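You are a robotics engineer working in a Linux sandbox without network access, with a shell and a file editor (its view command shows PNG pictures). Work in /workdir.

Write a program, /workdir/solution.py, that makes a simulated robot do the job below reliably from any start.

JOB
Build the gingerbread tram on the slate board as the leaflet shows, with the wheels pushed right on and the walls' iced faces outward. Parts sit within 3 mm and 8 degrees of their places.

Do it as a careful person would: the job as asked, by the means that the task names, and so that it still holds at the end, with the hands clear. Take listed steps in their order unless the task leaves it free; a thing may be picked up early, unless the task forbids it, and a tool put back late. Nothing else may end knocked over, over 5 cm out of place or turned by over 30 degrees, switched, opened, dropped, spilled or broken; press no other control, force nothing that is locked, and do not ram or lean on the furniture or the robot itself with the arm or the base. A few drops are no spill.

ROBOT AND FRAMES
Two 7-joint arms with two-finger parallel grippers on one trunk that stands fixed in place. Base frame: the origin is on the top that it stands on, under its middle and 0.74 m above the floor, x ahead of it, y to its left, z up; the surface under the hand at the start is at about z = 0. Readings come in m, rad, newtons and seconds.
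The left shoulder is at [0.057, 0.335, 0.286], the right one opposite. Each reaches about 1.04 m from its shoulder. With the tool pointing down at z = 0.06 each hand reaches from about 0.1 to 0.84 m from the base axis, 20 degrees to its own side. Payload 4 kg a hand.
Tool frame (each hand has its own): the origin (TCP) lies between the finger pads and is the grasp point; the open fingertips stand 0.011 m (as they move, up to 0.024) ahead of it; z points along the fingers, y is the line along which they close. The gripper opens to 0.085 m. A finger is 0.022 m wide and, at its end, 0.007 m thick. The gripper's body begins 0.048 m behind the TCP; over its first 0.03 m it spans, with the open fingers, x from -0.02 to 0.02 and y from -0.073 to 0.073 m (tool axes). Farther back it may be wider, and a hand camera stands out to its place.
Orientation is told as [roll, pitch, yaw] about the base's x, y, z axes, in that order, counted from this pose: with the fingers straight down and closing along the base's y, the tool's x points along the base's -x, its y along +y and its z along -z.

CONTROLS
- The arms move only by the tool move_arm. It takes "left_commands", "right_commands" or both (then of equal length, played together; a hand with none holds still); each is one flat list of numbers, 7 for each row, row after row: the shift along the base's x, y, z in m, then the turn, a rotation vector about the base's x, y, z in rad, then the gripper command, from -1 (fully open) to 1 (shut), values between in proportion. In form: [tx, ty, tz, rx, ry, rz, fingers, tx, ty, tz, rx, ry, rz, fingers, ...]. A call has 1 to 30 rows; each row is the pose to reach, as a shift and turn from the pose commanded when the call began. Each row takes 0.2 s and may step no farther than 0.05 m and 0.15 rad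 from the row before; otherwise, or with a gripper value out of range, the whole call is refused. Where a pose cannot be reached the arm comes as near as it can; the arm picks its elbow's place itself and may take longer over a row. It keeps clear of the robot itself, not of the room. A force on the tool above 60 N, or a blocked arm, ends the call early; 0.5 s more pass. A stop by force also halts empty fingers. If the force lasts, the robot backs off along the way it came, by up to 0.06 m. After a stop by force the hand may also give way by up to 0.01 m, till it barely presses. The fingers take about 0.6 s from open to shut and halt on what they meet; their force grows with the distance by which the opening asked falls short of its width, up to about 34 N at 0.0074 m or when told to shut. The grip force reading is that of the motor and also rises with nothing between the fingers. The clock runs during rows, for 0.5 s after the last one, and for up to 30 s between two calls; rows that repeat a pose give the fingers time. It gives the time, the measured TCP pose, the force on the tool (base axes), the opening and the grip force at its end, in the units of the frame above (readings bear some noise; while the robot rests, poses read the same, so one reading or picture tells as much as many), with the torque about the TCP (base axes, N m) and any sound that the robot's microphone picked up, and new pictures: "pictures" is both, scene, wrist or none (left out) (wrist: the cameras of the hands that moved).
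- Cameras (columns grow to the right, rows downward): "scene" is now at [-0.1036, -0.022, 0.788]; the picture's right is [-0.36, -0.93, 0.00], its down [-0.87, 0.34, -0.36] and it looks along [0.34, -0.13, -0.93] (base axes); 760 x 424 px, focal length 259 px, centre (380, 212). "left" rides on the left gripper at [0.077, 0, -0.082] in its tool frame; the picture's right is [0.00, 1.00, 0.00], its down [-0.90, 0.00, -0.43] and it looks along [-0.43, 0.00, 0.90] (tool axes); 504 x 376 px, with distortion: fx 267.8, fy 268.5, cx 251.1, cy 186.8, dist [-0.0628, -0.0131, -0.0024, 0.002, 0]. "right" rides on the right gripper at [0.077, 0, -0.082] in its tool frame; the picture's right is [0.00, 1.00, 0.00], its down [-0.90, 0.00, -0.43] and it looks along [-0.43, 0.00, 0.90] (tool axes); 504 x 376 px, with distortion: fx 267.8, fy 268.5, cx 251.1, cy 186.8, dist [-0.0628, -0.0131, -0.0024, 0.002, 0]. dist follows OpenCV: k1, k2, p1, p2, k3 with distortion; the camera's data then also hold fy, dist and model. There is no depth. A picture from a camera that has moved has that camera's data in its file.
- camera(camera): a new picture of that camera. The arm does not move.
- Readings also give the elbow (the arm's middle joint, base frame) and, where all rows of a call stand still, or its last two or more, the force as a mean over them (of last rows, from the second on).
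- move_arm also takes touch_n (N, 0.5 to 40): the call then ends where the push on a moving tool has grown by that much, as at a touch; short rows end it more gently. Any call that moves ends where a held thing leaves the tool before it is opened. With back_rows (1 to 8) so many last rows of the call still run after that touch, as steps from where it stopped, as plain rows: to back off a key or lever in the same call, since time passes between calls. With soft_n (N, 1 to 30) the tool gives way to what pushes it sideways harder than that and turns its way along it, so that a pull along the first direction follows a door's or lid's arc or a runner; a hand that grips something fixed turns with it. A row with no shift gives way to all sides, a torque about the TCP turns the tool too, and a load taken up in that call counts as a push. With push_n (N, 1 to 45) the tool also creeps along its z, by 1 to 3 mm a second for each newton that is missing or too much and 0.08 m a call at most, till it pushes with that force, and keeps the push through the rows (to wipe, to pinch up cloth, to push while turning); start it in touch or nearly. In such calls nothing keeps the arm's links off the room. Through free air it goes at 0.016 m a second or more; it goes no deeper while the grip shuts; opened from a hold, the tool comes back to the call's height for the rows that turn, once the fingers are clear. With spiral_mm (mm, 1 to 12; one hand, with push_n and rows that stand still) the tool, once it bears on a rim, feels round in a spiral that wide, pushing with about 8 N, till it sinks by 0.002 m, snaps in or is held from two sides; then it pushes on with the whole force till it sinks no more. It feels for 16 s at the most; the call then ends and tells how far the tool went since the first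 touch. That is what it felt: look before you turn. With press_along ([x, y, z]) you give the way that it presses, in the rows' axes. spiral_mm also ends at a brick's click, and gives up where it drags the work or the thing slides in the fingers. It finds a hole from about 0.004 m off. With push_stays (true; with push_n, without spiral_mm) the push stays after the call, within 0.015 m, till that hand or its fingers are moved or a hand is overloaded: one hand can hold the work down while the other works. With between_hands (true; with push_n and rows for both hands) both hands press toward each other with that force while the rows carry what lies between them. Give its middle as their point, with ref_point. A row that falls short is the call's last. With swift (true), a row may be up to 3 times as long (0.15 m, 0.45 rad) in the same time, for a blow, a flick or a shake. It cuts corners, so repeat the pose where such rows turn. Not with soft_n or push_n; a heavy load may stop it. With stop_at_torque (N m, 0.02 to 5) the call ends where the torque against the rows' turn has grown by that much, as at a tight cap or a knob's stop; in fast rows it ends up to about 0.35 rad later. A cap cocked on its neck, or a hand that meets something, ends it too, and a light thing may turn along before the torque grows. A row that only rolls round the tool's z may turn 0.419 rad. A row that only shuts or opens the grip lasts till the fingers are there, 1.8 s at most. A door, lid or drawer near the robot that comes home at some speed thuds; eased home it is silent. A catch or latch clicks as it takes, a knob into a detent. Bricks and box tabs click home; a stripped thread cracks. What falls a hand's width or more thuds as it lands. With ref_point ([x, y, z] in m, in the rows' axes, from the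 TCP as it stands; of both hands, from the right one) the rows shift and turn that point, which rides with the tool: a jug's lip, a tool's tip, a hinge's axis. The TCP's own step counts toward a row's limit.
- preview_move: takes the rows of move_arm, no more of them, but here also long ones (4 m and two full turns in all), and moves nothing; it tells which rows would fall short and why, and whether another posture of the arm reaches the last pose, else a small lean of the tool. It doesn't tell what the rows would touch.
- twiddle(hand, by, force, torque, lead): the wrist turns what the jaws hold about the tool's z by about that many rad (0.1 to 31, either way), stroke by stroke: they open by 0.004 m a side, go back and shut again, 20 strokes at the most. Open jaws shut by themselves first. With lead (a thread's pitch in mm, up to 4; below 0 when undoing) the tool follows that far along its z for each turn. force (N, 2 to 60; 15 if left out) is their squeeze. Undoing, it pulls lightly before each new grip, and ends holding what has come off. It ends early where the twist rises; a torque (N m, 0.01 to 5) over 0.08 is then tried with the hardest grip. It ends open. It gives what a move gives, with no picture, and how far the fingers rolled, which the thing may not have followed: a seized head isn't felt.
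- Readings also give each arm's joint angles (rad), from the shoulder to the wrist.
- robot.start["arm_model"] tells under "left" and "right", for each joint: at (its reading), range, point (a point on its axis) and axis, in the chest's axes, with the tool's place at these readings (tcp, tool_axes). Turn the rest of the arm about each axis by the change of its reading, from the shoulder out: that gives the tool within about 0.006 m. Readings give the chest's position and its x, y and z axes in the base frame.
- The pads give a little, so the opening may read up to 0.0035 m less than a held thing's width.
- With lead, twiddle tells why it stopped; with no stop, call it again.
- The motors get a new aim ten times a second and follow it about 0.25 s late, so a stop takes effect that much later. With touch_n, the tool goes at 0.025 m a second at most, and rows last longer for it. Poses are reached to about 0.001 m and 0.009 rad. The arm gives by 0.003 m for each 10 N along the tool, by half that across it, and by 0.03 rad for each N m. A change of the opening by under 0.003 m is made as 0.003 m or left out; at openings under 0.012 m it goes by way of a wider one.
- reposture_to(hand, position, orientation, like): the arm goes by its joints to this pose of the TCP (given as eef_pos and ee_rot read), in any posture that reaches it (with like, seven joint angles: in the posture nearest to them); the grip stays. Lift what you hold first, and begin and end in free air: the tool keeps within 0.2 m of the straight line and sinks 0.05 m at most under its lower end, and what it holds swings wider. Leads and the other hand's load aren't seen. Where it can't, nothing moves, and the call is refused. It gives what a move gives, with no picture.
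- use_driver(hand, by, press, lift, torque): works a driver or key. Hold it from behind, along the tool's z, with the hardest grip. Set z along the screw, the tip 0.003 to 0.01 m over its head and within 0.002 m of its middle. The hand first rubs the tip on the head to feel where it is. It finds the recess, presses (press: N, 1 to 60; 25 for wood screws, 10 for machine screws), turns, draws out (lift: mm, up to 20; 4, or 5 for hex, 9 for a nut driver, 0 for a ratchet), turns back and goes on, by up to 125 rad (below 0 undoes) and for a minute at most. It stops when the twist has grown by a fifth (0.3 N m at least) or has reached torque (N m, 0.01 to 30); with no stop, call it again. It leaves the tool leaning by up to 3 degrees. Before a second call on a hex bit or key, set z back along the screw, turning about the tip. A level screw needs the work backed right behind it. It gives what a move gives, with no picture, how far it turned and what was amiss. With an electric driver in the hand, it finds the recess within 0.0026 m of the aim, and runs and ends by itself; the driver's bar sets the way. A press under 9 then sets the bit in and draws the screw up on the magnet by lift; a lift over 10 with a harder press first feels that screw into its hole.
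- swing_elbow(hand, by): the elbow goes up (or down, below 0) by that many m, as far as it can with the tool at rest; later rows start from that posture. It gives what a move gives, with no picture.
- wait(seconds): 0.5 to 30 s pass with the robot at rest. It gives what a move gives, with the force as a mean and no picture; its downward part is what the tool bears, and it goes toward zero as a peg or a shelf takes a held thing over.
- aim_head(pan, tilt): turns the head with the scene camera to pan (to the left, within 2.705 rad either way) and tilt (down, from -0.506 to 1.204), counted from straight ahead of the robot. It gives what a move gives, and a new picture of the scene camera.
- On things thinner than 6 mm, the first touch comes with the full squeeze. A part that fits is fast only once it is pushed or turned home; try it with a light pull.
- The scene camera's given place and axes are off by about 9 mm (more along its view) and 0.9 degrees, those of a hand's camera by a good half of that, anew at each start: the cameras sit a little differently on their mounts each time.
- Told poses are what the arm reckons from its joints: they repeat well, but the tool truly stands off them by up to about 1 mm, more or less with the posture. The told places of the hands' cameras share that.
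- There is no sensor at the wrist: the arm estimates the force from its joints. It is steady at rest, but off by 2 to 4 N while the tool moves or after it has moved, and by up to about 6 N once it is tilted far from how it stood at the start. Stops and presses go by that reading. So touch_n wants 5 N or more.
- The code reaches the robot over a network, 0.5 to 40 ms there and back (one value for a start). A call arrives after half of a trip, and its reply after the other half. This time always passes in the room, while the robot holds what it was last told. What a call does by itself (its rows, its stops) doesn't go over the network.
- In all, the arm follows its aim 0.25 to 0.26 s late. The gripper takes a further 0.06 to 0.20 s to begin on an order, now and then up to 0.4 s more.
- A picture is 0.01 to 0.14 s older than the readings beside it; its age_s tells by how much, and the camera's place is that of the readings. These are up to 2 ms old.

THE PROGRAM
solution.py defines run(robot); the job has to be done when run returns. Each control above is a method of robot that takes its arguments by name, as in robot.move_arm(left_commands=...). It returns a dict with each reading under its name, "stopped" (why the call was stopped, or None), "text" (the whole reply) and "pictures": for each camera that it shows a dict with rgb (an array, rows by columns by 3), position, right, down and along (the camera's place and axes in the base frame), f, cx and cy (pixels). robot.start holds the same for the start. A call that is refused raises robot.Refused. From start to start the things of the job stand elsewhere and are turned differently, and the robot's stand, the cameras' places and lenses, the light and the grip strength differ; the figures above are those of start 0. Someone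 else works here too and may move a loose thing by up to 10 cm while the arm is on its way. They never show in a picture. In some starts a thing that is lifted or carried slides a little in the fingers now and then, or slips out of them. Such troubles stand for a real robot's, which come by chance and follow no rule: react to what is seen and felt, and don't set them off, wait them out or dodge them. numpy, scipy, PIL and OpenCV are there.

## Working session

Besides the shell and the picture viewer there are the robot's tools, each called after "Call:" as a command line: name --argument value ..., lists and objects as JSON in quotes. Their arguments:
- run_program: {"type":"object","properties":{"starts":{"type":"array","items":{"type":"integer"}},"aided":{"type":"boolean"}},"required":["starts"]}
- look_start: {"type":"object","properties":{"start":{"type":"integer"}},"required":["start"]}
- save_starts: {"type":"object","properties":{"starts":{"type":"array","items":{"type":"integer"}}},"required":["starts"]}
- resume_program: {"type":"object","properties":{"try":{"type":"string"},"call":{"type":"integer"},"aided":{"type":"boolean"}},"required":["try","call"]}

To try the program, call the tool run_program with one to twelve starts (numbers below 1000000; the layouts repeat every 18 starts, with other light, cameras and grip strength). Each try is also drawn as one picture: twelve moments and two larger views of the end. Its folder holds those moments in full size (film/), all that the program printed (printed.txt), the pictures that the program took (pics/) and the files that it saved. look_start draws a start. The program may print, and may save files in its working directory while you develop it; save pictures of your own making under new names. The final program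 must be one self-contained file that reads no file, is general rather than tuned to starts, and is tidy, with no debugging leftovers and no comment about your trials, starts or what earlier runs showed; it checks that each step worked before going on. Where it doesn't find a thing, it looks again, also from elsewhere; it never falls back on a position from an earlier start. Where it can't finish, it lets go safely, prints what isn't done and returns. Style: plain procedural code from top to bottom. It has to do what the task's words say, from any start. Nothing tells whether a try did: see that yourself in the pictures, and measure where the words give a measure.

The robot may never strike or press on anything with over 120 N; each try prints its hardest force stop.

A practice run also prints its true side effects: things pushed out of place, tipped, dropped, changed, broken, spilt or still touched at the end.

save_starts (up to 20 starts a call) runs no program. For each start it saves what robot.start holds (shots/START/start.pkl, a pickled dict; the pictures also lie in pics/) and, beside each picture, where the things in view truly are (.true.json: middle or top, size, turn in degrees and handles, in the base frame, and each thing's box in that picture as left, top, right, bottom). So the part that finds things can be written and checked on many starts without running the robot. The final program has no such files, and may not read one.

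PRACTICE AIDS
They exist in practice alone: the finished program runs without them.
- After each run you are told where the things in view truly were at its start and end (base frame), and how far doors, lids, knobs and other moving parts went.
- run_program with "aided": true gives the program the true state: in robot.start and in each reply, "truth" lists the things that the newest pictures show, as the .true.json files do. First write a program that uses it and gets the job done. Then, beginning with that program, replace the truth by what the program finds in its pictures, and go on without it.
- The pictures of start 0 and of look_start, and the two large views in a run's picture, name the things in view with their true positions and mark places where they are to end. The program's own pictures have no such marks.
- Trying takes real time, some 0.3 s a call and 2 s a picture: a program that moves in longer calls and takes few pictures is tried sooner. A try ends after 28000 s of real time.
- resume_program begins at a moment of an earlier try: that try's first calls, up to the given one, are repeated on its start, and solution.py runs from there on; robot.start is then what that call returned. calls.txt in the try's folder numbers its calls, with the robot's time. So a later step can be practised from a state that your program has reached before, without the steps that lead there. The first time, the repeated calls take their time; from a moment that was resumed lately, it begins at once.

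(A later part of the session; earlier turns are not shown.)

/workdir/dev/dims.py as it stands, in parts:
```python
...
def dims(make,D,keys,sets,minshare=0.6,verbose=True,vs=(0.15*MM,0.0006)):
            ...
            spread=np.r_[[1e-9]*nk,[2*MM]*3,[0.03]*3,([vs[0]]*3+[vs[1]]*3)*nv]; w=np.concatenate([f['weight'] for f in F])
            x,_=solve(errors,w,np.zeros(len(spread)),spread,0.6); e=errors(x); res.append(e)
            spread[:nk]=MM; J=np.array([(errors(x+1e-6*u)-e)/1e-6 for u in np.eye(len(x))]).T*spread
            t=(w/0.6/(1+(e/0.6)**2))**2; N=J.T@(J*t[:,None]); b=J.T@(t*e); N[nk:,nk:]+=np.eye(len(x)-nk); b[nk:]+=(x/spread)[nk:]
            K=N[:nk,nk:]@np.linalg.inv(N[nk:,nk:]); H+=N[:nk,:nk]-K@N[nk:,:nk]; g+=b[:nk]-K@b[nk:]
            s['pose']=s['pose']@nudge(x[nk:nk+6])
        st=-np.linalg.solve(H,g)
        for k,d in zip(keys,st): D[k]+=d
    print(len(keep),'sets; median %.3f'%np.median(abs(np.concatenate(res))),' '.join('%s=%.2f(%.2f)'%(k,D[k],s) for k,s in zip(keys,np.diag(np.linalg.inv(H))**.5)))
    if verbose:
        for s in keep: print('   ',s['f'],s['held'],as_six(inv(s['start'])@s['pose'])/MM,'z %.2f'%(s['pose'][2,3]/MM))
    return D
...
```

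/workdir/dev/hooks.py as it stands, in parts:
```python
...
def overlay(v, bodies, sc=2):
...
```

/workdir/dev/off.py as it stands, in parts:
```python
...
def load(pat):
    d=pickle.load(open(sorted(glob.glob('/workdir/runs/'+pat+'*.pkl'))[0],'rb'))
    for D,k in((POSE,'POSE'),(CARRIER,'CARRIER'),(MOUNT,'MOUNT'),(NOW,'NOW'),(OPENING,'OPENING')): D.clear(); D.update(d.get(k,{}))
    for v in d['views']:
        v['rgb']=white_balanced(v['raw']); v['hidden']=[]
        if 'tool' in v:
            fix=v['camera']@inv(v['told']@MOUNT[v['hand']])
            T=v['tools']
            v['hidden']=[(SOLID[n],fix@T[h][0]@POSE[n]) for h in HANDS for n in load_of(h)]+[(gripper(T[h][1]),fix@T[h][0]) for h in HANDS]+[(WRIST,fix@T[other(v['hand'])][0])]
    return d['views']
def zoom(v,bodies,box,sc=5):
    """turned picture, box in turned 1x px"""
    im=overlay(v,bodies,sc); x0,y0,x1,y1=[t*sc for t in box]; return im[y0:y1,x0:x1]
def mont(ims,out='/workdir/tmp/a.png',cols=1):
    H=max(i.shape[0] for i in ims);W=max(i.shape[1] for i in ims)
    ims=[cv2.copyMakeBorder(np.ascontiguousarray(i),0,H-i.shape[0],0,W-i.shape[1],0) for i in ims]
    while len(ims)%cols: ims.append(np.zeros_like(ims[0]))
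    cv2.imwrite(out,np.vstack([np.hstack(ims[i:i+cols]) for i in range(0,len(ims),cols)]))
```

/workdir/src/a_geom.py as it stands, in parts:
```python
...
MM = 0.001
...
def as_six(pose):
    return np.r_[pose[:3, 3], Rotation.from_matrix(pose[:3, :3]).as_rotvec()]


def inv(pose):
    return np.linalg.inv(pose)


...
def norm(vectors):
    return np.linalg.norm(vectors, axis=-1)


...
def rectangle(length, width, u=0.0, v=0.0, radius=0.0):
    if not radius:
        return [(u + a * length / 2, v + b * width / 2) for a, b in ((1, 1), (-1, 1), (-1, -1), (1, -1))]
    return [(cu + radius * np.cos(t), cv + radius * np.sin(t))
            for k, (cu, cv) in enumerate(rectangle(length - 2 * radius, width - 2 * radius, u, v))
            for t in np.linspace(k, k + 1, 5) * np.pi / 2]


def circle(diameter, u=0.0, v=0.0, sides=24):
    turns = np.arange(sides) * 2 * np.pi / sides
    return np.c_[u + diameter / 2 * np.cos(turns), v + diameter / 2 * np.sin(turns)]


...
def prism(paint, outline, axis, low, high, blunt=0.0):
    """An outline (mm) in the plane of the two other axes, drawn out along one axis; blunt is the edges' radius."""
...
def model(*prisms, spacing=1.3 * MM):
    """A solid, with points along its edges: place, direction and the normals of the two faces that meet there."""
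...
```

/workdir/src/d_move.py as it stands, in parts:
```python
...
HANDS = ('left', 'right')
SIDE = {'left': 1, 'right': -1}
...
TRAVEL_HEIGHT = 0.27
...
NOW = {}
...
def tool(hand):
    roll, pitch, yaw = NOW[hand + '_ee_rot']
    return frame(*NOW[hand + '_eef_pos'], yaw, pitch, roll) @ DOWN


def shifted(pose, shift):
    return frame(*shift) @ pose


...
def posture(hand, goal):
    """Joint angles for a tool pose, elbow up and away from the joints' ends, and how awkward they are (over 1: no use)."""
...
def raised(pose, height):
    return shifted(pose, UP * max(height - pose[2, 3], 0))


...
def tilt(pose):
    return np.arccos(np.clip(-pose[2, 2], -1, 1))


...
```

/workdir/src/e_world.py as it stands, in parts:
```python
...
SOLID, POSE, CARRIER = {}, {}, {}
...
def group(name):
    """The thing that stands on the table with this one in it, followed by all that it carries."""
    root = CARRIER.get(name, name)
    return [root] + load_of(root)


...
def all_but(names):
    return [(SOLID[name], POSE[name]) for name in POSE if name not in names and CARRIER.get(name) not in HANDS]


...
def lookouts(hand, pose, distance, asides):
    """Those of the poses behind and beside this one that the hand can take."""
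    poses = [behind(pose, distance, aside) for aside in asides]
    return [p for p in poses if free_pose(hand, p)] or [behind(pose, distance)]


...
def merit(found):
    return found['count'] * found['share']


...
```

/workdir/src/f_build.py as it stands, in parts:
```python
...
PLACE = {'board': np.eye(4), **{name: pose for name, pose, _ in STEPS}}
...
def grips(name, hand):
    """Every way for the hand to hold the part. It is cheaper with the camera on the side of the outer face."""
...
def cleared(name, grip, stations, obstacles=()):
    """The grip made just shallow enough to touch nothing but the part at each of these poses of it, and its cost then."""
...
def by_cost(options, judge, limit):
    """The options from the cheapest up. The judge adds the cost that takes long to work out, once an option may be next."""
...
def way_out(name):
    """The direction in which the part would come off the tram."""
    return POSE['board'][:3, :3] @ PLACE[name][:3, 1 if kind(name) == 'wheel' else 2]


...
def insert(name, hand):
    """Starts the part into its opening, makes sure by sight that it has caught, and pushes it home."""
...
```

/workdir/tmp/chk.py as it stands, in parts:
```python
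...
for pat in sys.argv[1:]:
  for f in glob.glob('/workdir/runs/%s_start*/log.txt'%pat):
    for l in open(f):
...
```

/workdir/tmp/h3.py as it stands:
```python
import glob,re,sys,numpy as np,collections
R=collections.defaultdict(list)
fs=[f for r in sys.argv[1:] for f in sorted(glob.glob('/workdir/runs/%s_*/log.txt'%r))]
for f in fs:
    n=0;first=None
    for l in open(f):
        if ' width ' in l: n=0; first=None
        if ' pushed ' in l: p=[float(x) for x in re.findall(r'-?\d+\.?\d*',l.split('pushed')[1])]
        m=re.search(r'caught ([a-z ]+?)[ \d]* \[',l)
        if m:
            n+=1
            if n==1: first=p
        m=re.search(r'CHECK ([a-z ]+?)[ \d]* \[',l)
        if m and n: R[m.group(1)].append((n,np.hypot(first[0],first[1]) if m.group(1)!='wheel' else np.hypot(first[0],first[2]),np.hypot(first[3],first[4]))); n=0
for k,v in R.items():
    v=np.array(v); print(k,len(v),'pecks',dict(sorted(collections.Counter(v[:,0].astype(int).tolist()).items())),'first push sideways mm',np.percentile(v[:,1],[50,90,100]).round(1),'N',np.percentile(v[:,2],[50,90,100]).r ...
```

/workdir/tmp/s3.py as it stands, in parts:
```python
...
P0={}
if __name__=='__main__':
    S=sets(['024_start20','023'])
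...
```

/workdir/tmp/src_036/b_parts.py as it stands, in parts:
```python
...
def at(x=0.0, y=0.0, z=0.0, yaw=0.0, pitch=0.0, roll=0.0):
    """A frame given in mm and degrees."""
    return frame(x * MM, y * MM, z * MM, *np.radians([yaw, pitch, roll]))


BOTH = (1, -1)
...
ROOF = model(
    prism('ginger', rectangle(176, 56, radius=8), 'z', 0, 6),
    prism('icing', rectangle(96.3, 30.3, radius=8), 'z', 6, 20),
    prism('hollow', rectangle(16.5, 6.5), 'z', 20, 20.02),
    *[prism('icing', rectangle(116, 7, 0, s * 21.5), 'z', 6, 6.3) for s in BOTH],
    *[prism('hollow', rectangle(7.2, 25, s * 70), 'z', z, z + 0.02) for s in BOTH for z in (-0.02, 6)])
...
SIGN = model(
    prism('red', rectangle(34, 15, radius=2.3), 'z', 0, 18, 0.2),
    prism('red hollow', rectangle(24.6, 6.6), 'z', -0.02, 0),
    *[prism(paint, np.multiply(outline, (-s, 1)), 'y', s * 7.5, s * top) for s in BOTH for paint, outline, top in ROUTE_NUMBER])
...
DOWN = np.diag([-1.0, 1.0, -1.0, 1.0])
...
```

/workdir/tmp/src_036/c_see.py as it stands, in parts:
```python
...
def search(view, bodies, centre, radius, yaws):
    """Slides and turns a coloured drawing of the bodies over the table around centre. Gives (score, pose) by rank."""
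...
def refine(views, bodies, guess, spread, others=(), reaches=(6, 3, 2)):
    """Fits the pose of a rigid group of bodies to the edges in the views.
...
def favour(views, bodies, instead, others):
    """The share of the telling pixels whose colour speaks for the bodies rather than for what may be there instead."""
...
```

```bash
cd /workdir && cat > tmp/j3.py <<'E'
exec(open('/workdir/dev/off.py').read())
for s in sys.argv[1:]:
    vs=load('046_start122/%s_roof_place'%s)
    pads=vs[0]['tool']; print(s,'in hand',as_six(POSE['roof']@inv(at(yaw=0)))/MM)
    bare=[dict(v,hidden=[b for b in v['hidden'] if b[0] is not ROOF]) for v in vs]
    for sel in ([0],[1],[0,1]):
        V=[bare[k] for k in sel]; R=[]
        for dz,dx,p in itertools.product((-8,-4,0,4,8),(-3,0,3),(0,)):
            f=refine(V,[(ROOF,POSE['roof'])],pads@at(dx,0,dz,pitch=p),[3*MM]*3+[0.03,0.08,0.03],all_but([]),(9,4,2,2)); R.append(f)
        f=max(R,key=merit); print(sel,as_six(inv(pads)@f['pose'])/MM,round(f['share'],2),f['count'])
    for n in ('board','floor','end wall 1','end wall 2','side wall 1','side wall 2'):
        P=POSE['board']@PLACE[n]
        f=refine(vs,[(SOLID[n],np.eye(4))],P,[2*MM]*3+[0.05]*3,all_but([n]),(6,3,2,2)); print('   ',n,as_six(inv(P)@f['pose'])/MM,round(f['share'],2),f['count'])
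E
python tmp/j3.py s407 s424
```

```text
s407 in hand [   1.56    0.85   36.97  -10.78 3134.98   -2.78]
[0] [-1.16 -0.47  7.81  5.39 32.43 -3.34] 0.7 399
[1] [  1.68   2.03   3.52  25.25  12.8  -12.55] 0.91 199
[0, 1] [ -0.11  -1.42   0.26 -47.5    3.17  -1.28] 0.69 527
    board [-0.02 -0.03 -0.1   2.14  1.47 -0.06] 0.99 356
    floor [ 0.11 -0.45 -0.27  3.1  -5.75 -2.78] 0.73 32
    end wall 1 [ -0.25   0.55   0.08   4.55  -3.5  -12.36] 0.82 14
    end wall 2 [ 0.12 -0.09  0.   -2.36 -2.18 -4.51] 0.71 24
    side wall 1 [ -0.48  -0.24  -0.06   3.84  -7.31 -12.06] 0.87 13
    side wall 2 [ 0.64 -0.07 -0.15 22.45  3.5  -4.82] 0.89 118
s424 in hand [    1.96     0.66    36.91    17.26 -3137.4     13.41]
[0] [  0.03  -0.08   4.09   7.21 -40.55 -10.67] 0.73 406
[1] [  1.77   3.14   3.17  32.59  16.33 -18.34] 0.92 201
[0, 1] [ -0.06  -0.61  -0.2  -30.43   2.6   -5.85] 0.68 516
    board [ 0.04 -0.03 -0.1  -0.42  1.55 -0.4 ] 0.98 321
    floor [ 0.16 -0.36 -0.22  4.05 -0.99  2.37] 0.8 33
    end wall 1 [ -0.44   0.11   0.48   2.18 -23.58  -6.56] 0.83 20
    end wall 2 [-0.66 -0.43 -1.28 -9.84  1.45  4.75] 0.88 38
    side wall 1 [ -0.34  -0.32  -0.33  14.7    4.7  -14.83] 0.89 16
    side wall 2 [ 0.49 -0.14 -0.27 13.26  2.21 -1.63] 0.89 120
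```

```bash
cd /workdir && for d in runs/046_start*; do echo -n "$(basename $d): "; grep -E "(held|SLID) roof" $d/log.txt | head -3 | sed -E 's/.*\] ([0-9.]+) ([0-9]+) [0-9.]+ ([12])/\1\/\2/' | tr '\n' ' '; echo; done; cat > tmp/j4.py <<'E'
exec(open('/workdir/dev/off.py').read())
vs=load('046_start122/s407_roof_place')
pads=vs[0]['tool']
bare=[dict(v,hidden=[b for b in v['hidden'] if b[0] is not ROOF]) for v in vs]
f=refine(bare[1:],[(ROOF,POSE['roof'])],pads,[3*MM]*3+[0.03,0.08,0.03],all_but([]),(9,4,2,2))
g=refine(bare,[(ROOF,POSE['roof'])],f['pose'],[3*MM]*3+[0.03,0.08,0.03],all_but([]),(4,2,2,2)); print(as_six(inv(pads)@g['pose'])/MM,g['share'],g['count'])
ims=[]
for P in (pads,f['pose']):
    ims.append(zoom(vs[0],[(ROOF,P@POSE['roof'])],(170,40,340,376),3))
ims.insert(0,zoom(vs[0],[],(170,40,340,376),3))
mont(ims,cols=3)
E
python tmp/j4.py
```

```text
046_start111: 0.783/378 0.768/510 0.785/500 
046_start112: 0.757/352 0.782/477 0.818/507 
046_start113: 0.785/379 0.830/649 0.864/570 
046_start114: 0.707/324 0.749/469 0.857/514 
046_start115: 0.800/369 0.767/513 0.870/482 
046_start116: 0.641/319 0.686/468 0.734/478 
046_start117: 0.773/347 0.694/492 0.694/392 
046_start118: 0.661/291 0.595/410 0.701/482 
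046_start119: 0.682/322 0.677/513 0.729/496 
046_start120: 0.750/379 0.576/423 0.629/423 
046_start121: 0.807/397 0.689/504 0.691/444 
046_start122: 0.653/339 0.605/502 0.684/566 
[  2.8   -0.39   3.93   3.68 -51.81  -5.66] 0.5628140703517588 448
```

View /workdir/tmp/a.png

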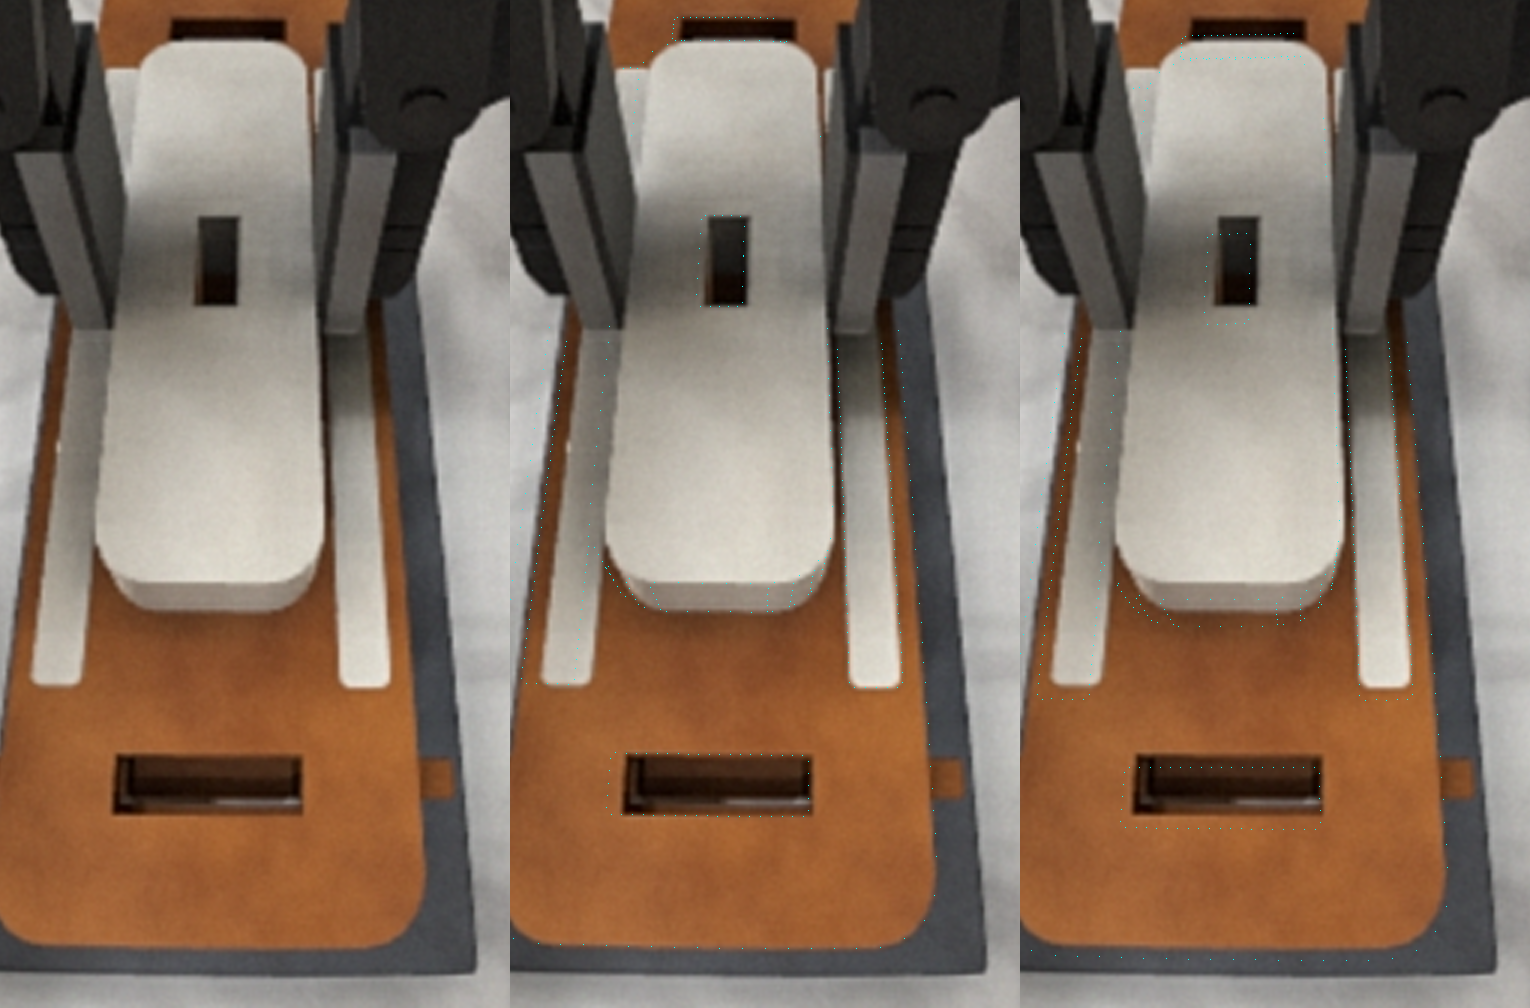

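```bash
cd /workdir && cat > tmp/j5.py <<'E'
exec(open('/workdir/dev/off.py').read())
import re,os
from multiprocessing import Pool
def scaled(solid,axis,k):
    S=np.ones(3); S[axis]=k; out=[]
    for p in solid['prisms']:
        s=S[p['axes']]; q=dict(p); q['start']=p['start']*s[:2]; q['side']=p['side']*s[:2]; q['low']=p['low']*s; q['high']=p['high']*s
        q['out']=np.c_[q['side'][:,1],-q['side'][:,0]]/norm(q['side'])[:,None]; out.append(q)
    return model(*out)
KS=(1.02,1,0.98,0.96,0.94,0.92,0.9)
def best(f,name,axis):
    vs=load(f); held=CARRIER.get(name) in HANDS
    P=vs[0]['tool']@POSE[name] if held else POSE[name]
    V=[dict(v,hidden=[b for b in v['hidden'] if b[0] is not SOLID[name]]) for v in vs]
    R=[]
    for k in KS:
        M=scaled(SOLID[name],axis,k)
        g=max((refine(V,[(M,np.eye(4))],P@at(z=dz),[2*MM,1*MM,3*MM,0.02,0.04,0.02],all_but([name]),(6,3,2,1.5)) for dz in ((0,4) if held else (0,))),key=merit); R.append((merit(g),k,g['share']))
    return '%.2f(%.2f)'%max(R)[1:]
def one(a):
    d,name,axis=a; n=name.replace(' ','_'); L=open(d+'/log.txt').read()
    w=re.search(r'grip %s .*?width (\S+) (\S+)'%name,L,re.S); out=[os.path.basename(d),w.group(1),w.group(2)]
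    for lab in ('pick','place','check'):
        fs=sorted(glob.glob(d+'/s*_%s_%s.pkl'%(n,lab)),key=lambda f:int(os.path.basename(f)[1:].split('_')[0]))
        if fs: out+=[lab,best(fs[0][len('/workdir/runs/'):-4],name,axis)]
        if lab=='pick' and len(fs)>1: out+=['pick2',best(fs[1][len('/workdir/runs/'):-4],name,axis)]
    return ' '.join(out)
if __name__=='__main__':
    with Pool(8) as p:
        for r in p.map(one,[(d,sys.argv[2],int(sys.argv[3])) for d in sorted(glob.glob('/workdir/runs/%s_start*'%sys.argv[1]))]): print(r)
E
nproc; time OMP_NUM_THREADS=1 python tmp/j5.py 046 roof 1
```

```text
2
046_start111 29.200 20.900 pick 1.00(0.96) place 0.98(0.96) check 1.00(1.00)
046_start112 29.000 17.900 pick 1.00(0.98) place 0.98(0.93) check 1.00(0.99)
046_start113 29.600 9.700 pick 1.00(0.99) place 1.00(0.84) check 1.00(0.99)
046_start114 29.100 20.200 pick 1.02(0.95) place 1.00(0.80) check 1.00(1.00)
046_start115 29.200 14.900 pick 1.00(0.96) place 0.98(0.91) check 1.00(0.98)
046_start116 28.900 19.500 pick 1.00(0.99) place 0.96(0.89) check 1.00(0.99)
046_start117 28.900 19.700 pick 1.00(0.95) place 0.96(0.91) check 1.00(1.00)
046_start118 28.800 23.200 pick 1.00(0.96) place 0.96(0.75) check 0.98(1.00)
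046_start119 29.100 19.500 pick 1.00(1.00) place 0.98(0.90) check 1.00(0.99)
046_start120 28.400 20.700 pick 1.00(0.99) place 0.96(0.89) check 0.98(0.99)
046_start121 29.200 19.400 pick 1.00(0.99) place 0.98(0.94) check 1.00(1.00)
046_start122 28.300 19.800 pick 1.00(1.00) pick2 0.96(1.00) place 0.94(0.83)
real	0m45.612s
user	1m29.028s
sys	0m0.331s
```

```bash
cd /workdir; export OMP_NUM_THREADS=1; python tmp/j5.py 046 floor 1; python tmp/j5.py 046 'end wall 1' 0;  python tmp/j5.py 046 'sign 1' 0; for k in 'wheel 1' 'side wall 1' pantograph; do echo $k; for d in runs/046_start*; do sed -n "/grip $k/,\$p" $d/log.txt | grep -m1 width | awk '{printf "%.1f/%.0f ", $4,$5}'; done; echo; done
```

```text
046_start111 52.900 15.500 pick 1.00(0.97) place 0.98(0.95) check 1.00(0.87)
046_start112 52.800 13.500 pick 1.00(0.92) place 0.98(0.95) check 1.00(0.88)
046_start113 53.300 8.400 pick 1.00(0.85) place 0.98(0.91) check 1.00(0.88)
046_start114 52.800 15.400 pick 1.00(0.91) place 0.98(0.88) check 1.00(0.88)
046_start115 53.300 11.800 pick 1.00(0.85) place 0.98(0.91) check 1.00(0.89)
046_start116 52.700 17.000 pick 1.00(0.94) place 0.98(0.93) check 1.00(0.90)
046_start117 52.900 16.800 pick 1.00(0.91) place 0.98(0.90) check 1.00(0.86)
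046_start118 52.800 20.600 pick 1.00(0.96) place 0.98(0.93) check 1.00(0.91)
046_start119 52.800 17.800 pick 1.00(0.94) place 0.98(0.90) check 1.00(0.92)
046_start120 52.800 19.300 pick 1.00(0.87) place 0.98(0.92) check 1.00(0.92)
046_start121 52.900 18.800 pick 1.00(0.93) place 0.98(0.90) check 1.00(0.90)
046_start122 52.800 19.100 pick 1.00(0.95) place 0.98(0.93) check 1.00(0.85)
046_start111 72.900 12.100 pick 1.00(0.88) place 1.00(0.88) check 1.00(0.93)
046_start112 5.900 12.100 pick 1.00(0.86) place 1.00(0.74) check 1.00(0.93)
046_start113 72.800 7.800 pick 1.00(0.88) place 1.00(0.87) check 1.00(0.89)
046_start114 6.100 12.000 pick 1.00(0.74) place 0.98(0.77) check 0.98(0.85)
046_start115 72.700 10.000 pick 1.00(0.90) place 0.98(0.88) check 1.00(0.93)
046_start116 5.100 40.500 pick 1.00(0.85) place 1.00(0.82) check 0.98(0.72)
046_start117 72.400 15.500 pick 1.00(0.86) place 1.00(0.86) check 1.00(0.95)
046_start118 72.400 16.200 pick 1.00(0.82) place 1.00(0.85) check 1.00(0.92)
046_start119 72.800 11.300 pick 1.00(0.91) place 1.00(0.89) check 1.00(0.96)
046_start120 72.400 15.500 pick 1.00(0.86) place 1.00(0.88) check 1.00(0.93)
046_start121 72.500 13.800 pick 0.98(0.87) place 1.00(0.87) check 1.00(0.96)
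046_start122 72.500 15.000 pick 1.00(0.86) place 1.00(0.89) check 1.00(0.93)
wheel 1
26.7/13 26.7/12 26.8/9 26.2/13 26.5/10 26.9/16 26.5/16 26.5/17 26.4/13 26.4/16 26.5/15 26.4/16 
side wall 1
5.9/16 5.9/14 6.0/9 4.8/38 5.2/23 4.8/40 5.1/41 4.8/41 5.1/27 4.8/39 6.0/14 5.3/39 
pantograph
48.9/12 5.7/22 5.1/38 5.9/8 4.8/40 5.9/16 5.2/41 5.1/26 4.4/37 4.8/37 multiprocessing.pool.RemoteTraceback: 
"""
Traceback (most recent call last):
  File "/workdir/tmp/j5.py", line 22, in one
    w=re.search(r'grip %s .*?width (\S+) (\S+)'%name,L,re.S); out=[os.path.basename(d),w.group(1),w.group(2)]
                                                                                       ^^^^^^^
AttributeError: 'NoneType' object has no attribute 'group'
"""

The above exception was the direct cause of the following exception:

Traceback (most recent call last):
  File "/workdir/tmp/j5.py", line 30, in <module>
    for r in p.map(one,[(d,sys.argv[2],int(sys.argv[3])) for d in sorted(glob.glob('/workdir/runs/%s_start*'%sys.argv[1]))]): print(r)
             ~~~~~^^^^^^^^^^^^^^^^^^^^^^^^^^^^^^^^^^^^^^^^^^^^^^^^^^^^^^^^^^^^^^^^^^^^^^^^^^^^^^^^^^^^^^^^^^^^^^^^^^^^^^^^^^
AttributeError: 'NoneType' object has no attribute 'group'
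```

```bash
cd /workdir && ls runs/046_start122 | grep -v -E "^s[0-9]+_" ; sed -E 's/ +/ /g' runs/046_start122/log.txt | grep -E "TROUBLE|grip roof|width|spot roof|part roof|short|detour" | tail -24 | cut -c1-150; sed -E 's/ +/ /g' runs/046_start114/log.txt | awk -F'[][ ]' '$2>=642 && $2<=690' | cut -c1-120 | grep -v fallen; grep -h "grip pantograph" runs/0[34]*_start{6,24,114}/log.txt 2>/dev/null | cut -c1-150; python tmp/h3.py 045 046 | tail -12
```

```text
calls.txt
film
film.png
log.txt
pics
printed.txt
solution.py
[776 1535/2432] TROUBLE roof the roof has been moved
[779 1538/2435] grip roof ('right', 0, 0, 0, 0, 0) 0.373 True [ 0. 0. 29.82]
[784 1544/2438] spot roof [ 0.3 0.04 -0.35 -3.42 1.26 -0.21] 0.903 624
[786 1545/2439] part roof [ 0.46 0.77 0.31 -40.92 -26.33 4.62] 0.575 861 z -2.640
[789 1550/2442] width 28.100 19.500 [-2.1, -1.1, 9.3]
[871 1703/2672] TROUBLE roof the roof does not go in
[890 1739/2721] short [ 0.28 -2.25 0.63 -6.42 6.11 2.4 ]
[960 1837/2866] TROUBLE roof the roof does not go in
[969 1860/2884] grip roof ('left', 0, 1, 0, 0, 0) 0.590 True [ 0. 0. 29.82]
[975 1877/2891] spot roof [ 1.02 -4.19 -11.86 8.25 3.72 3.49] 0.908 609
[975 1877/2891] TROUBLE roof the roof has been moved
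[978 1880/2894] grip roof ('left', 0, 0, 0, 0, 0) 0.654 True [ 0. 0. 31.82]
[983 1895/2899] spot roof [ 0.81 0.59 0.12 2.05 2.41 -2.93] 0.883 596
[985 1897/2900] part roof [-0.06 0.03 -0.01 3.52 6.08 -1.39] 0.530 698 z -7.565
[988 1901/2903] width 28.100 15.800 [-1.3, 0.9, 8.8]
[1067 2060/3146] TROUBLE roof the roof does not go in
[1144 2202/3358] TROUBLE roof the roof does not go in
[1153 2231/3381] grip roof ('left', 0, 1, 0, 0, 180) 0.619 True [ 0. 0. 29.82]
[1158 2237/3384] spot roof [ -0.51 -5.23 -10.57 3.78 -0.46 6.56] 0.911 606
[1158 2237/3384] TROUBLE roof the roof has been moved
[1161 2240/3387] grip roof ('right', 0, 1, 0, 0, 180) 0.735 True [ 0. 0. 31.32]
[1167 2256/3394] spot roof [-0.07 1.08 -0.89 -1.57 2.43 5.96] 0.876 602
[1169 2258/3396] part roof [-0.03 -0.01 -0.04 -0.84 4.42 -1.18] 0.476 721 z -7.833
[1169 2258/3396] TROUBLE roof the roof is not as expected
[642 1373/1806] preview right hand would fall short: row 8, 9, 10, 11, 12, 13, 14, 15, 16, 17, 18 (row 8: the arm would 
[644 1380/1809] detour
[646 1386/1812] detour by rows
[647 1386/1812] preview left hand would fall short: row 9, 10 (row 9: the arm would meet the robot's body; short by 0.05
[656 1404/1827] stray [ -0. -21.87 51. ] 0.266
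[656 1404/1827] stray [ 65.62 -53.12 129. ] 0.234
[674 1455/1864] stray [ 14.62 -20.12 51. ] 0.332
[674 1455/1864] stray [-34.88 32.37 9. ] 0.179
[685 1485/1888] stray [205. 614.37 3. ] 0.399
[685 1485/1888] stray [130. 614.37 3. ] 0.362
[519 1118/1602] grip pantograph ('right', 0, 1, 30, 0, 180) 2.406 True [ 6.99  0.   36.1 ]
[547 1181/1646] grip pantograph ('right', 0, 0, 30, 0, 180) 2.401 True [ 6.99  0.   36.1 ]
wheel 96 pecks {1: 95, 2: 1} first push sideways mm [0.4 0.6 0.9] N [1.4 2.4 3.7]
floor 24 pecks {1: 24} first push sideways mm [0.3 0.4 0.5] N [1.2 1.9 2.8]
end wall 48 pecks {1: 44, 2: 2, 3: 1, 4: 1} first push sideways mm [0.4 0.7 1.1] N [1.3 2.2 4.4]
side wall 48 pecks {1: 48} first push sideways mm [0.4 0.7 0.9] N [1.1 2.1 4. ]
roof 23 pecks {1: 19, 2: 1, 3: 1, 5: 1, 6: 1} first push sideways mm [0.4 0.5 0.7] N [1.3 2.3 3.3]
sign 45 pecks {1: 44, 3: 1} first push sideways mm [0.3 0.5 0.9] N [1.  2.2 2.9]
pantograph 20 pecks {1: 16, 2: 2, 3: 1, 4: 1} first push sideways mm [0.4 0.7 0.9] N [1.1 1.6 2.1]
```

```bash
cd /workdir && cat > tmp/j6.py <<'E'
exec(open('/workdir/dev/off.py').read())
ims=[]
vs=load('046_start114/s554_pantograph_unclear')
for v in vs: ims.append(overlay(v,all_but([]),1))
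for f in sorted(glob.glob('/workdir/runs/046_start114/s5[5-9]*_around.pkl'))[:2]:
    vs=load(f[len('/workdir/runs/'):-4]); print(f,[(v['hand'],(v['tool'][:3,3]/MM).round()) for v in vs])
    for v in vs[:2]: ims.append(overlay(v,all_but([]),1))
mont(ims,cols=3)
E
python tmp/j6.py
```

```text
/workdir/runs/046_start114/s564_around.pkl [('right', array([199., 264., 298.])), ('right', array([140., 105., 297.]))]
/workdir/runs/046_start114/s577_around.pkl [('left', array([419., 160., 298.])), ('left', array([264.,  88., 298.])), ('left', array([270., 278., 298.])), ('left', array([574., 269., 298.])), ('left', array([568.,  79., 298.]))]
```

View /workdir/tmp/a.png

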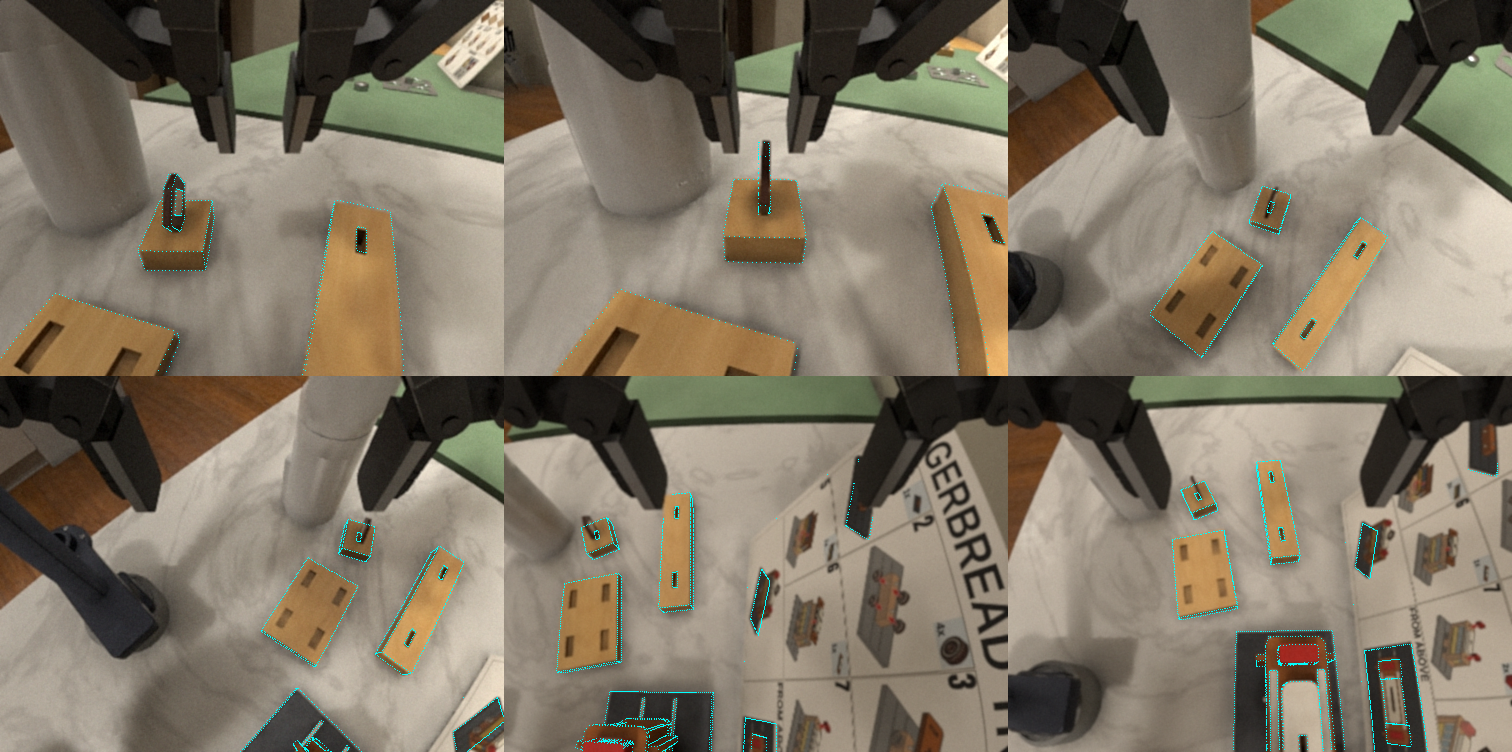

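```bash
cd /workdir && cat > tmp/j7.py <<'E'
exec(open('/workdir/dev/off.py').read())
import json,os
vs=load('046_start114/s492_sign_1_off'); print('favour',favour(vs,[(SIGN,POSE['sign 1'])],[],all_but(['sign 1'])))
ims=[overlay(v,all_but([]),1) for v in vs]
for f in sorted(glob.glob('/workdir/runs/046_start114/s6[2-9]*_around.pkl'))[:6]:
    vs=load(f[len('/workdir/runs/'):-4]); print(os.path.basename(f),[(v['hand'][0],v['n'],*(v['tool'][:3,3]/MM).round()) for v in vs])
    if len(ims)<6:
        for v in vs[:2]: ims.append(overlay(v,all_but([])+[(model(prism('finger', circle(90), 'z', 0, 700),*[prism('finger', circle(140, 60, s * 330), 'z', 0, 700) for s in BOTH]),np.eye(4))],1))
mont(ims,cols=3)
E
python tmp/j7.py | sed 's/np.float64//g'; sed -n '655,686p' runs/046_start114/calls.txt | tr '\n' ';'
```

```text
favour 0.16129032258064516
s623_around.pkl [('l', 619, (152.0), (191.0), (298.0)), ('l', 621, (306.0), (262.0), (298.0)), ('l', 623, (299.0), (72.0), (298.0))]
s633_around.pkl [('r', 629, (32.0), (57.0), (249.0)), ('r', 631, (167.0), (119.0), (249.0)), ('r', 633, (161.0), (-47.0), (249.0))]
s656_around.pkl [('r', 652, (149.0), (-190.0), (298.0)), ('r', 654, (305.0), (-81.0), (298.0)), ('r', 656, (298.0), (-271.0), (298.0))]
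s662_around.pkl [('l', 662, (-0.0), (-38.0), (219.0))]
s674_around.pkl [('r', 668, (65.0), (-93.0), (297.0)), ('r', 670, (-89.0), (-165.0), (297.0)), ('r', 672, (153.0), (-24.0), (297.0)), ('r', 674, (213.0), (-174.0), (297.0))]
s685_around.pkl [('l', 679, (281.0), (521.0), (298.0)), ('l', 681, (436.0), (592.0), (297.0)), ('l', 683, (429.0), (402.0), (298.0)), ('l', 685, (131.0), (601.0), (298.0))]
655 1447.0 s reposture_to;656 1447.0 s preview_move;657 1448.0 s move_arm;658 1448.0 s camera;659 1450.0 s move_arm;660 1450.0 s camera;661 1452.8 s move_arm;662 1452.8 s camera;663 1454.8 s move_arm;664 1454.8 s camera;665 1475.9 s reposture_to;666 1477.4 s reposture_to;667 1477.4 s preview_move;668 1478.3 s move_arm;669 1478.4 s camera;670 1480.3 s move_arm;671 1480.4 s camera;672 1482.4 s move_arm;673 1482.5 s camera;674 1485.3 s move_arm;675 1485.3 s camera;676 1494.1 s reposture_to;677 1494.1 s preview_move;678 1495.5 s move_arm;679 1496.4 s move_arm;680 1496.4 s camera;681 1498.2 s move_arm;682 1498.2 s camera;683 1500.1 s move_arm;684 1500.1 s camera;685 1502.3 s move_arm;686 1502.4 s camera;
```

View /workdir/tmp/a.png

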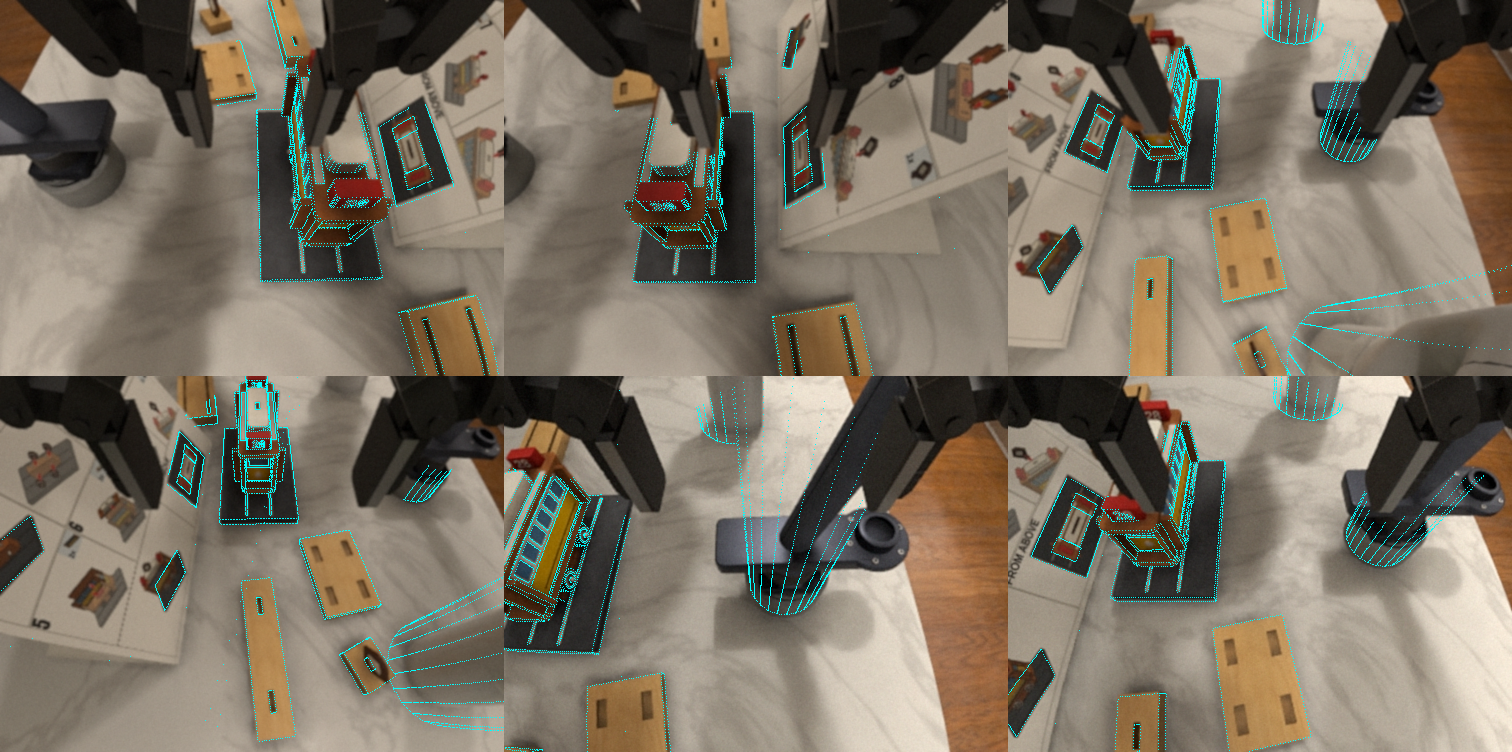

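```bash
cd /workdir && cat > tmp/j8.py <<'E'
exec(open('/workdir/dev/off.py').read())
vs=load('046_start114/s534_pantograph_trouble') if glob.glob('/workdir/runs/046_start114/s534_p*') else load('046_start114/s535_pantograph_trouble')
name,hand='pantograph','right'
print(CARRIER[name],as_six(tool(hand)@DOWN)/MM,NOW['right_joint angles'],NOW['left_joint angles'], tool('left')[:3,3])
print(NOW['arm_model']['right']['range'])
board=POSE['board']; home=board@PLACE[name]@inv(POSE[name]); print('home',as_six(home@DOWN)/MM,posture(hand,home))
for p in lookouts(hand, shifted(home, way_out(name) * 0.018), 0.05, (0.085, -0.085)):
    print(as_six(p@DOWN)/MM,posture(hand,p),posture(hand,raised(p,TRAVEL_HEIGHT)))
vs=load('046_start114/s519_sign_1_fallen'); POSE['sign 1'],CARRIER['sign 1']=POSE['board']@PLACE['sign 1'],'board'
options, end = [], POSE['board'] @ PLACE[name]
for grip in itertools.chain(*(grips(name, hand) for hand in HANDS)):
    start = POSE[name] @ grip['turn']
    leans = tilt(start @ grip['hold']), tilt(end @ grip['hold'])
    cost = grip['cost'] + 1.5 * leans[0] + 0.5 * abs(start[1, 3] - SIDE[grip['hand']] * 0.3)
    if leans[0] < 0.9: options.append(dict(grip, cost=cost + 2.5, final=False))
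    if leans[0] < 0.9 and leans[1] < 0.6: options.append(dict(grip, cost=cost + 1.5 * leans[1], final=True))
for g in itertools.islice(by_cost(options, lambda grip: cleared(name, grip, [POSE[name] @ grip['turn'], end][:1 + grip['final']]), 9),14): print(g['key'],round(g['cost'],2),g['final'],round(g['opening']/MM))
E
python tmp/j8.py; grep -h "grip pantograph" runs/*_start6/log.txt runs/*_start6/printed.txt | cut -c1-120; grep "preview" runs/046_start114/log.txt | head -1
```

```text
[535 1166/1624] preview right hand would fall short: row 9, 10, 11, 12, 13, 14, 15, 16, 17, 18 (row 9: joint 6, 7 at its end (1 is at the shoulder); short by 0.014 m and 0.122 rad; another posture of the arm reaches the lastTraceback (most recent call last):
  File "/workdir/tmp/j8.py", line 2, in <module>
    vs=load('046_start114/s534_pantograph_trouble') if glob.glob('/workdir/runs/046_start114/s534_p*') else load('046_start114/s535_pantograph_trouble')
                                                                                                            ~~~~^^^^^^^^^^^^^^^^^^^^^^^^^^^^^^^^^^^^^^^^
  File "<string>", line 6, in load
IndexError: list index out of range
```

```bash
cd /workdir && cat > tmp/j9.py <<'E'
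exec(open('/workdir/dev/off.py').read())
M=model(prism('finger', circle(90), 'z', 0, 80),prism('finger', rectangle(170,56,-25), 'z', 80, 104),prism('finger', [(15,100),(-25,100),(-150,780),(-110,780)], 'y', -20, 20),*[prism('finger', circle(140, 60, s * 330), 'z', 0, 700) for s in BOTH])
ims=[]
for f,ks in (('s633',(0,1,2)),('s674',(0,2,3))):
    vs=load('046_start114/%s_around'%f)
    for k in ks: ims.append(overlay(vs[k],[(M,np.eye(4))],1))
mont(ims,cols=3)
E
python tmp/j9.py
```

```text
(no output)
```

View /workdir/tmp/a.png

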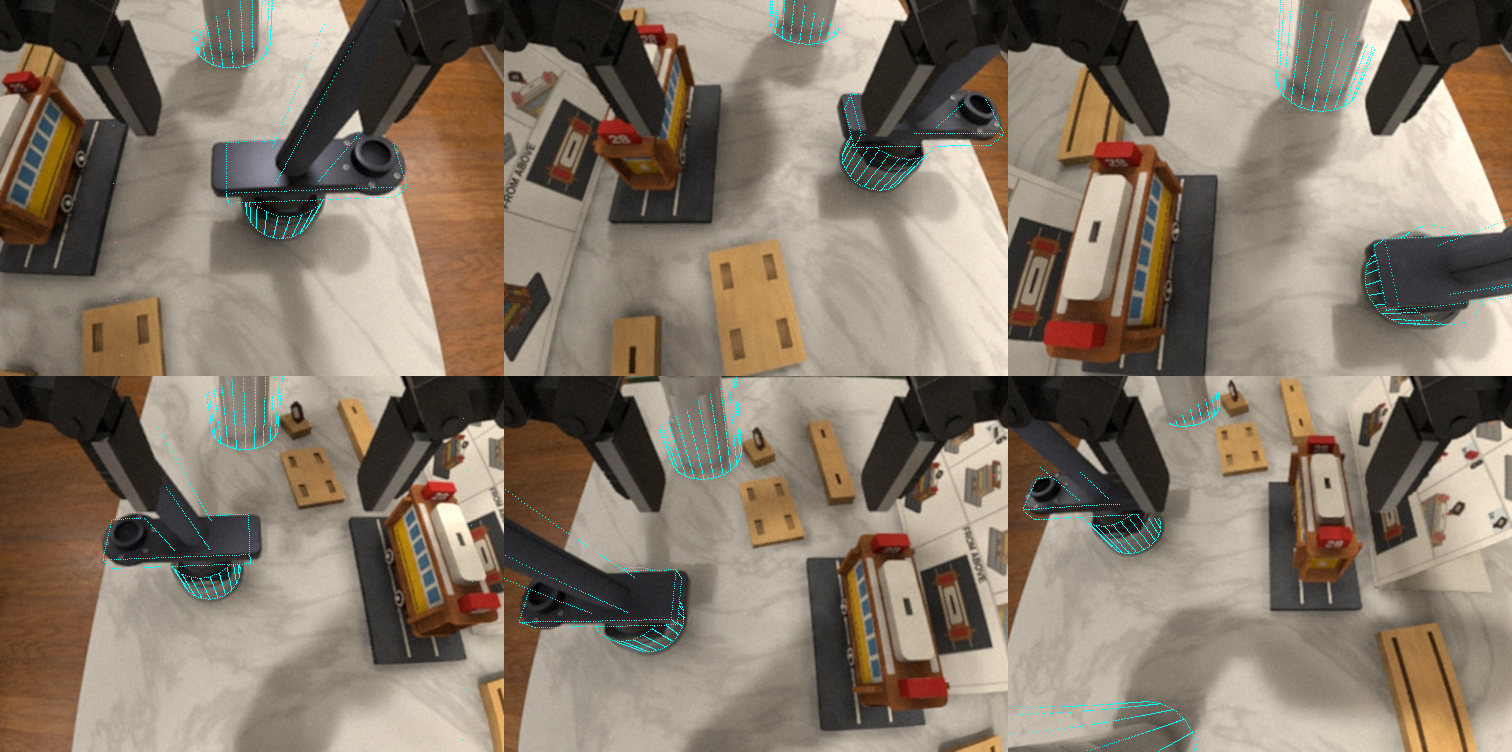

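```bash
cd /workdir && ls runs/046_start114 | grep "pantograph_trouble.pkl" | tr '\n' ' '; sed -i "s#^vs=load('046_start114/s534.*#vs=load('046_start114/s536_pantograph_trouble')#" tmp/j8.py; python tmp/j8.py
```

```text
s536_pantograph_trouble.pkl s541_pantograph_trouble.pkl s555_pantograph_trouble.pkl right [ 400.   -200.8   359.7     2.71   -2.43  502.  ] [1.223, 0.161, 1.033, 1.585, -0.14, 1.471, -2.82] [-0.766, 0.037, 0.208, 1.651, -0.01, 1.452, -0.963] [0.25 0.6  0.36]
[[-3.05433, 3.05433], [-2.19911, 2.19911], [-3.05433, 3.05433], [0.03491, 2.53073], [-3.05433, 3.05433], [-2.04204, 2.04204], [-3.05433, 3.05433]]
home [  290.1    -25.39   172.77  -418.52  -401.47 -1562.23] (array([1.14, 0.65, 0.08, 1.52, 0.18, 1.44, 0.41]), np.float64(0.07843353350302083))
[  376.03    -3.36   233.92  -418.52  -401.47 -1562.23] (array([1.03, 0.73, 0.11, 1.16, 0.21, 1.69, 0.58]), np.float64(0.09601095234207768)) (array([1.04, 0.7 , 0.12, 1.09, 0.22, 1.78, 0.61]), np.float64(0.09871656453607323))
[  206.12     2.06   234.36  -418.52  -401.47 -1562.23] (array([1.35, 0.57, 0.13, 1.46, 0.09, 1.62, 0.3 ]), np.float64(0.06361029598965826)) (array([1.38, 0.53, 0.2 , 1.4 , 0.07, 1.71, 0.34]), np.float64(0.08449743912883576))
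('right', 0, 1, 30, 0, 180) 2.41 True 22
('right', 0, 1, 30, 0, 180) 2.71 True 15
('right', 0, 0, 330, 0, 0) 3.04 True 22
('right', 0, 1, 15, 11.5, 180) 3.18 True 22
('right', 0, 1, 30, 0, 0) 3.2 True 22
('right', 0, 1, 30, 8.3, 180) 3.26 True 22
('right', 0, 0, 330, 0, 0) 3.34 True 15
('right', 0, 1, 30, -8.3, 180) 3.36 True 22
('right', 0, 0, 345, -11.5, 0) 3.37 True 22
('right', 0, 1, 30, 8.3, 0) 3.39 True 22
('right', 0, 1, 15, 11.5, 180) 3.48 True 15
('right', 0, 1, 30, 0, 0) 3.5 True 15
('right', 0, 1, 30, 8.3, 180) 3.56 True 15
('right', 0, 1, 30, -8.3, 180) 3.66 True 15
```

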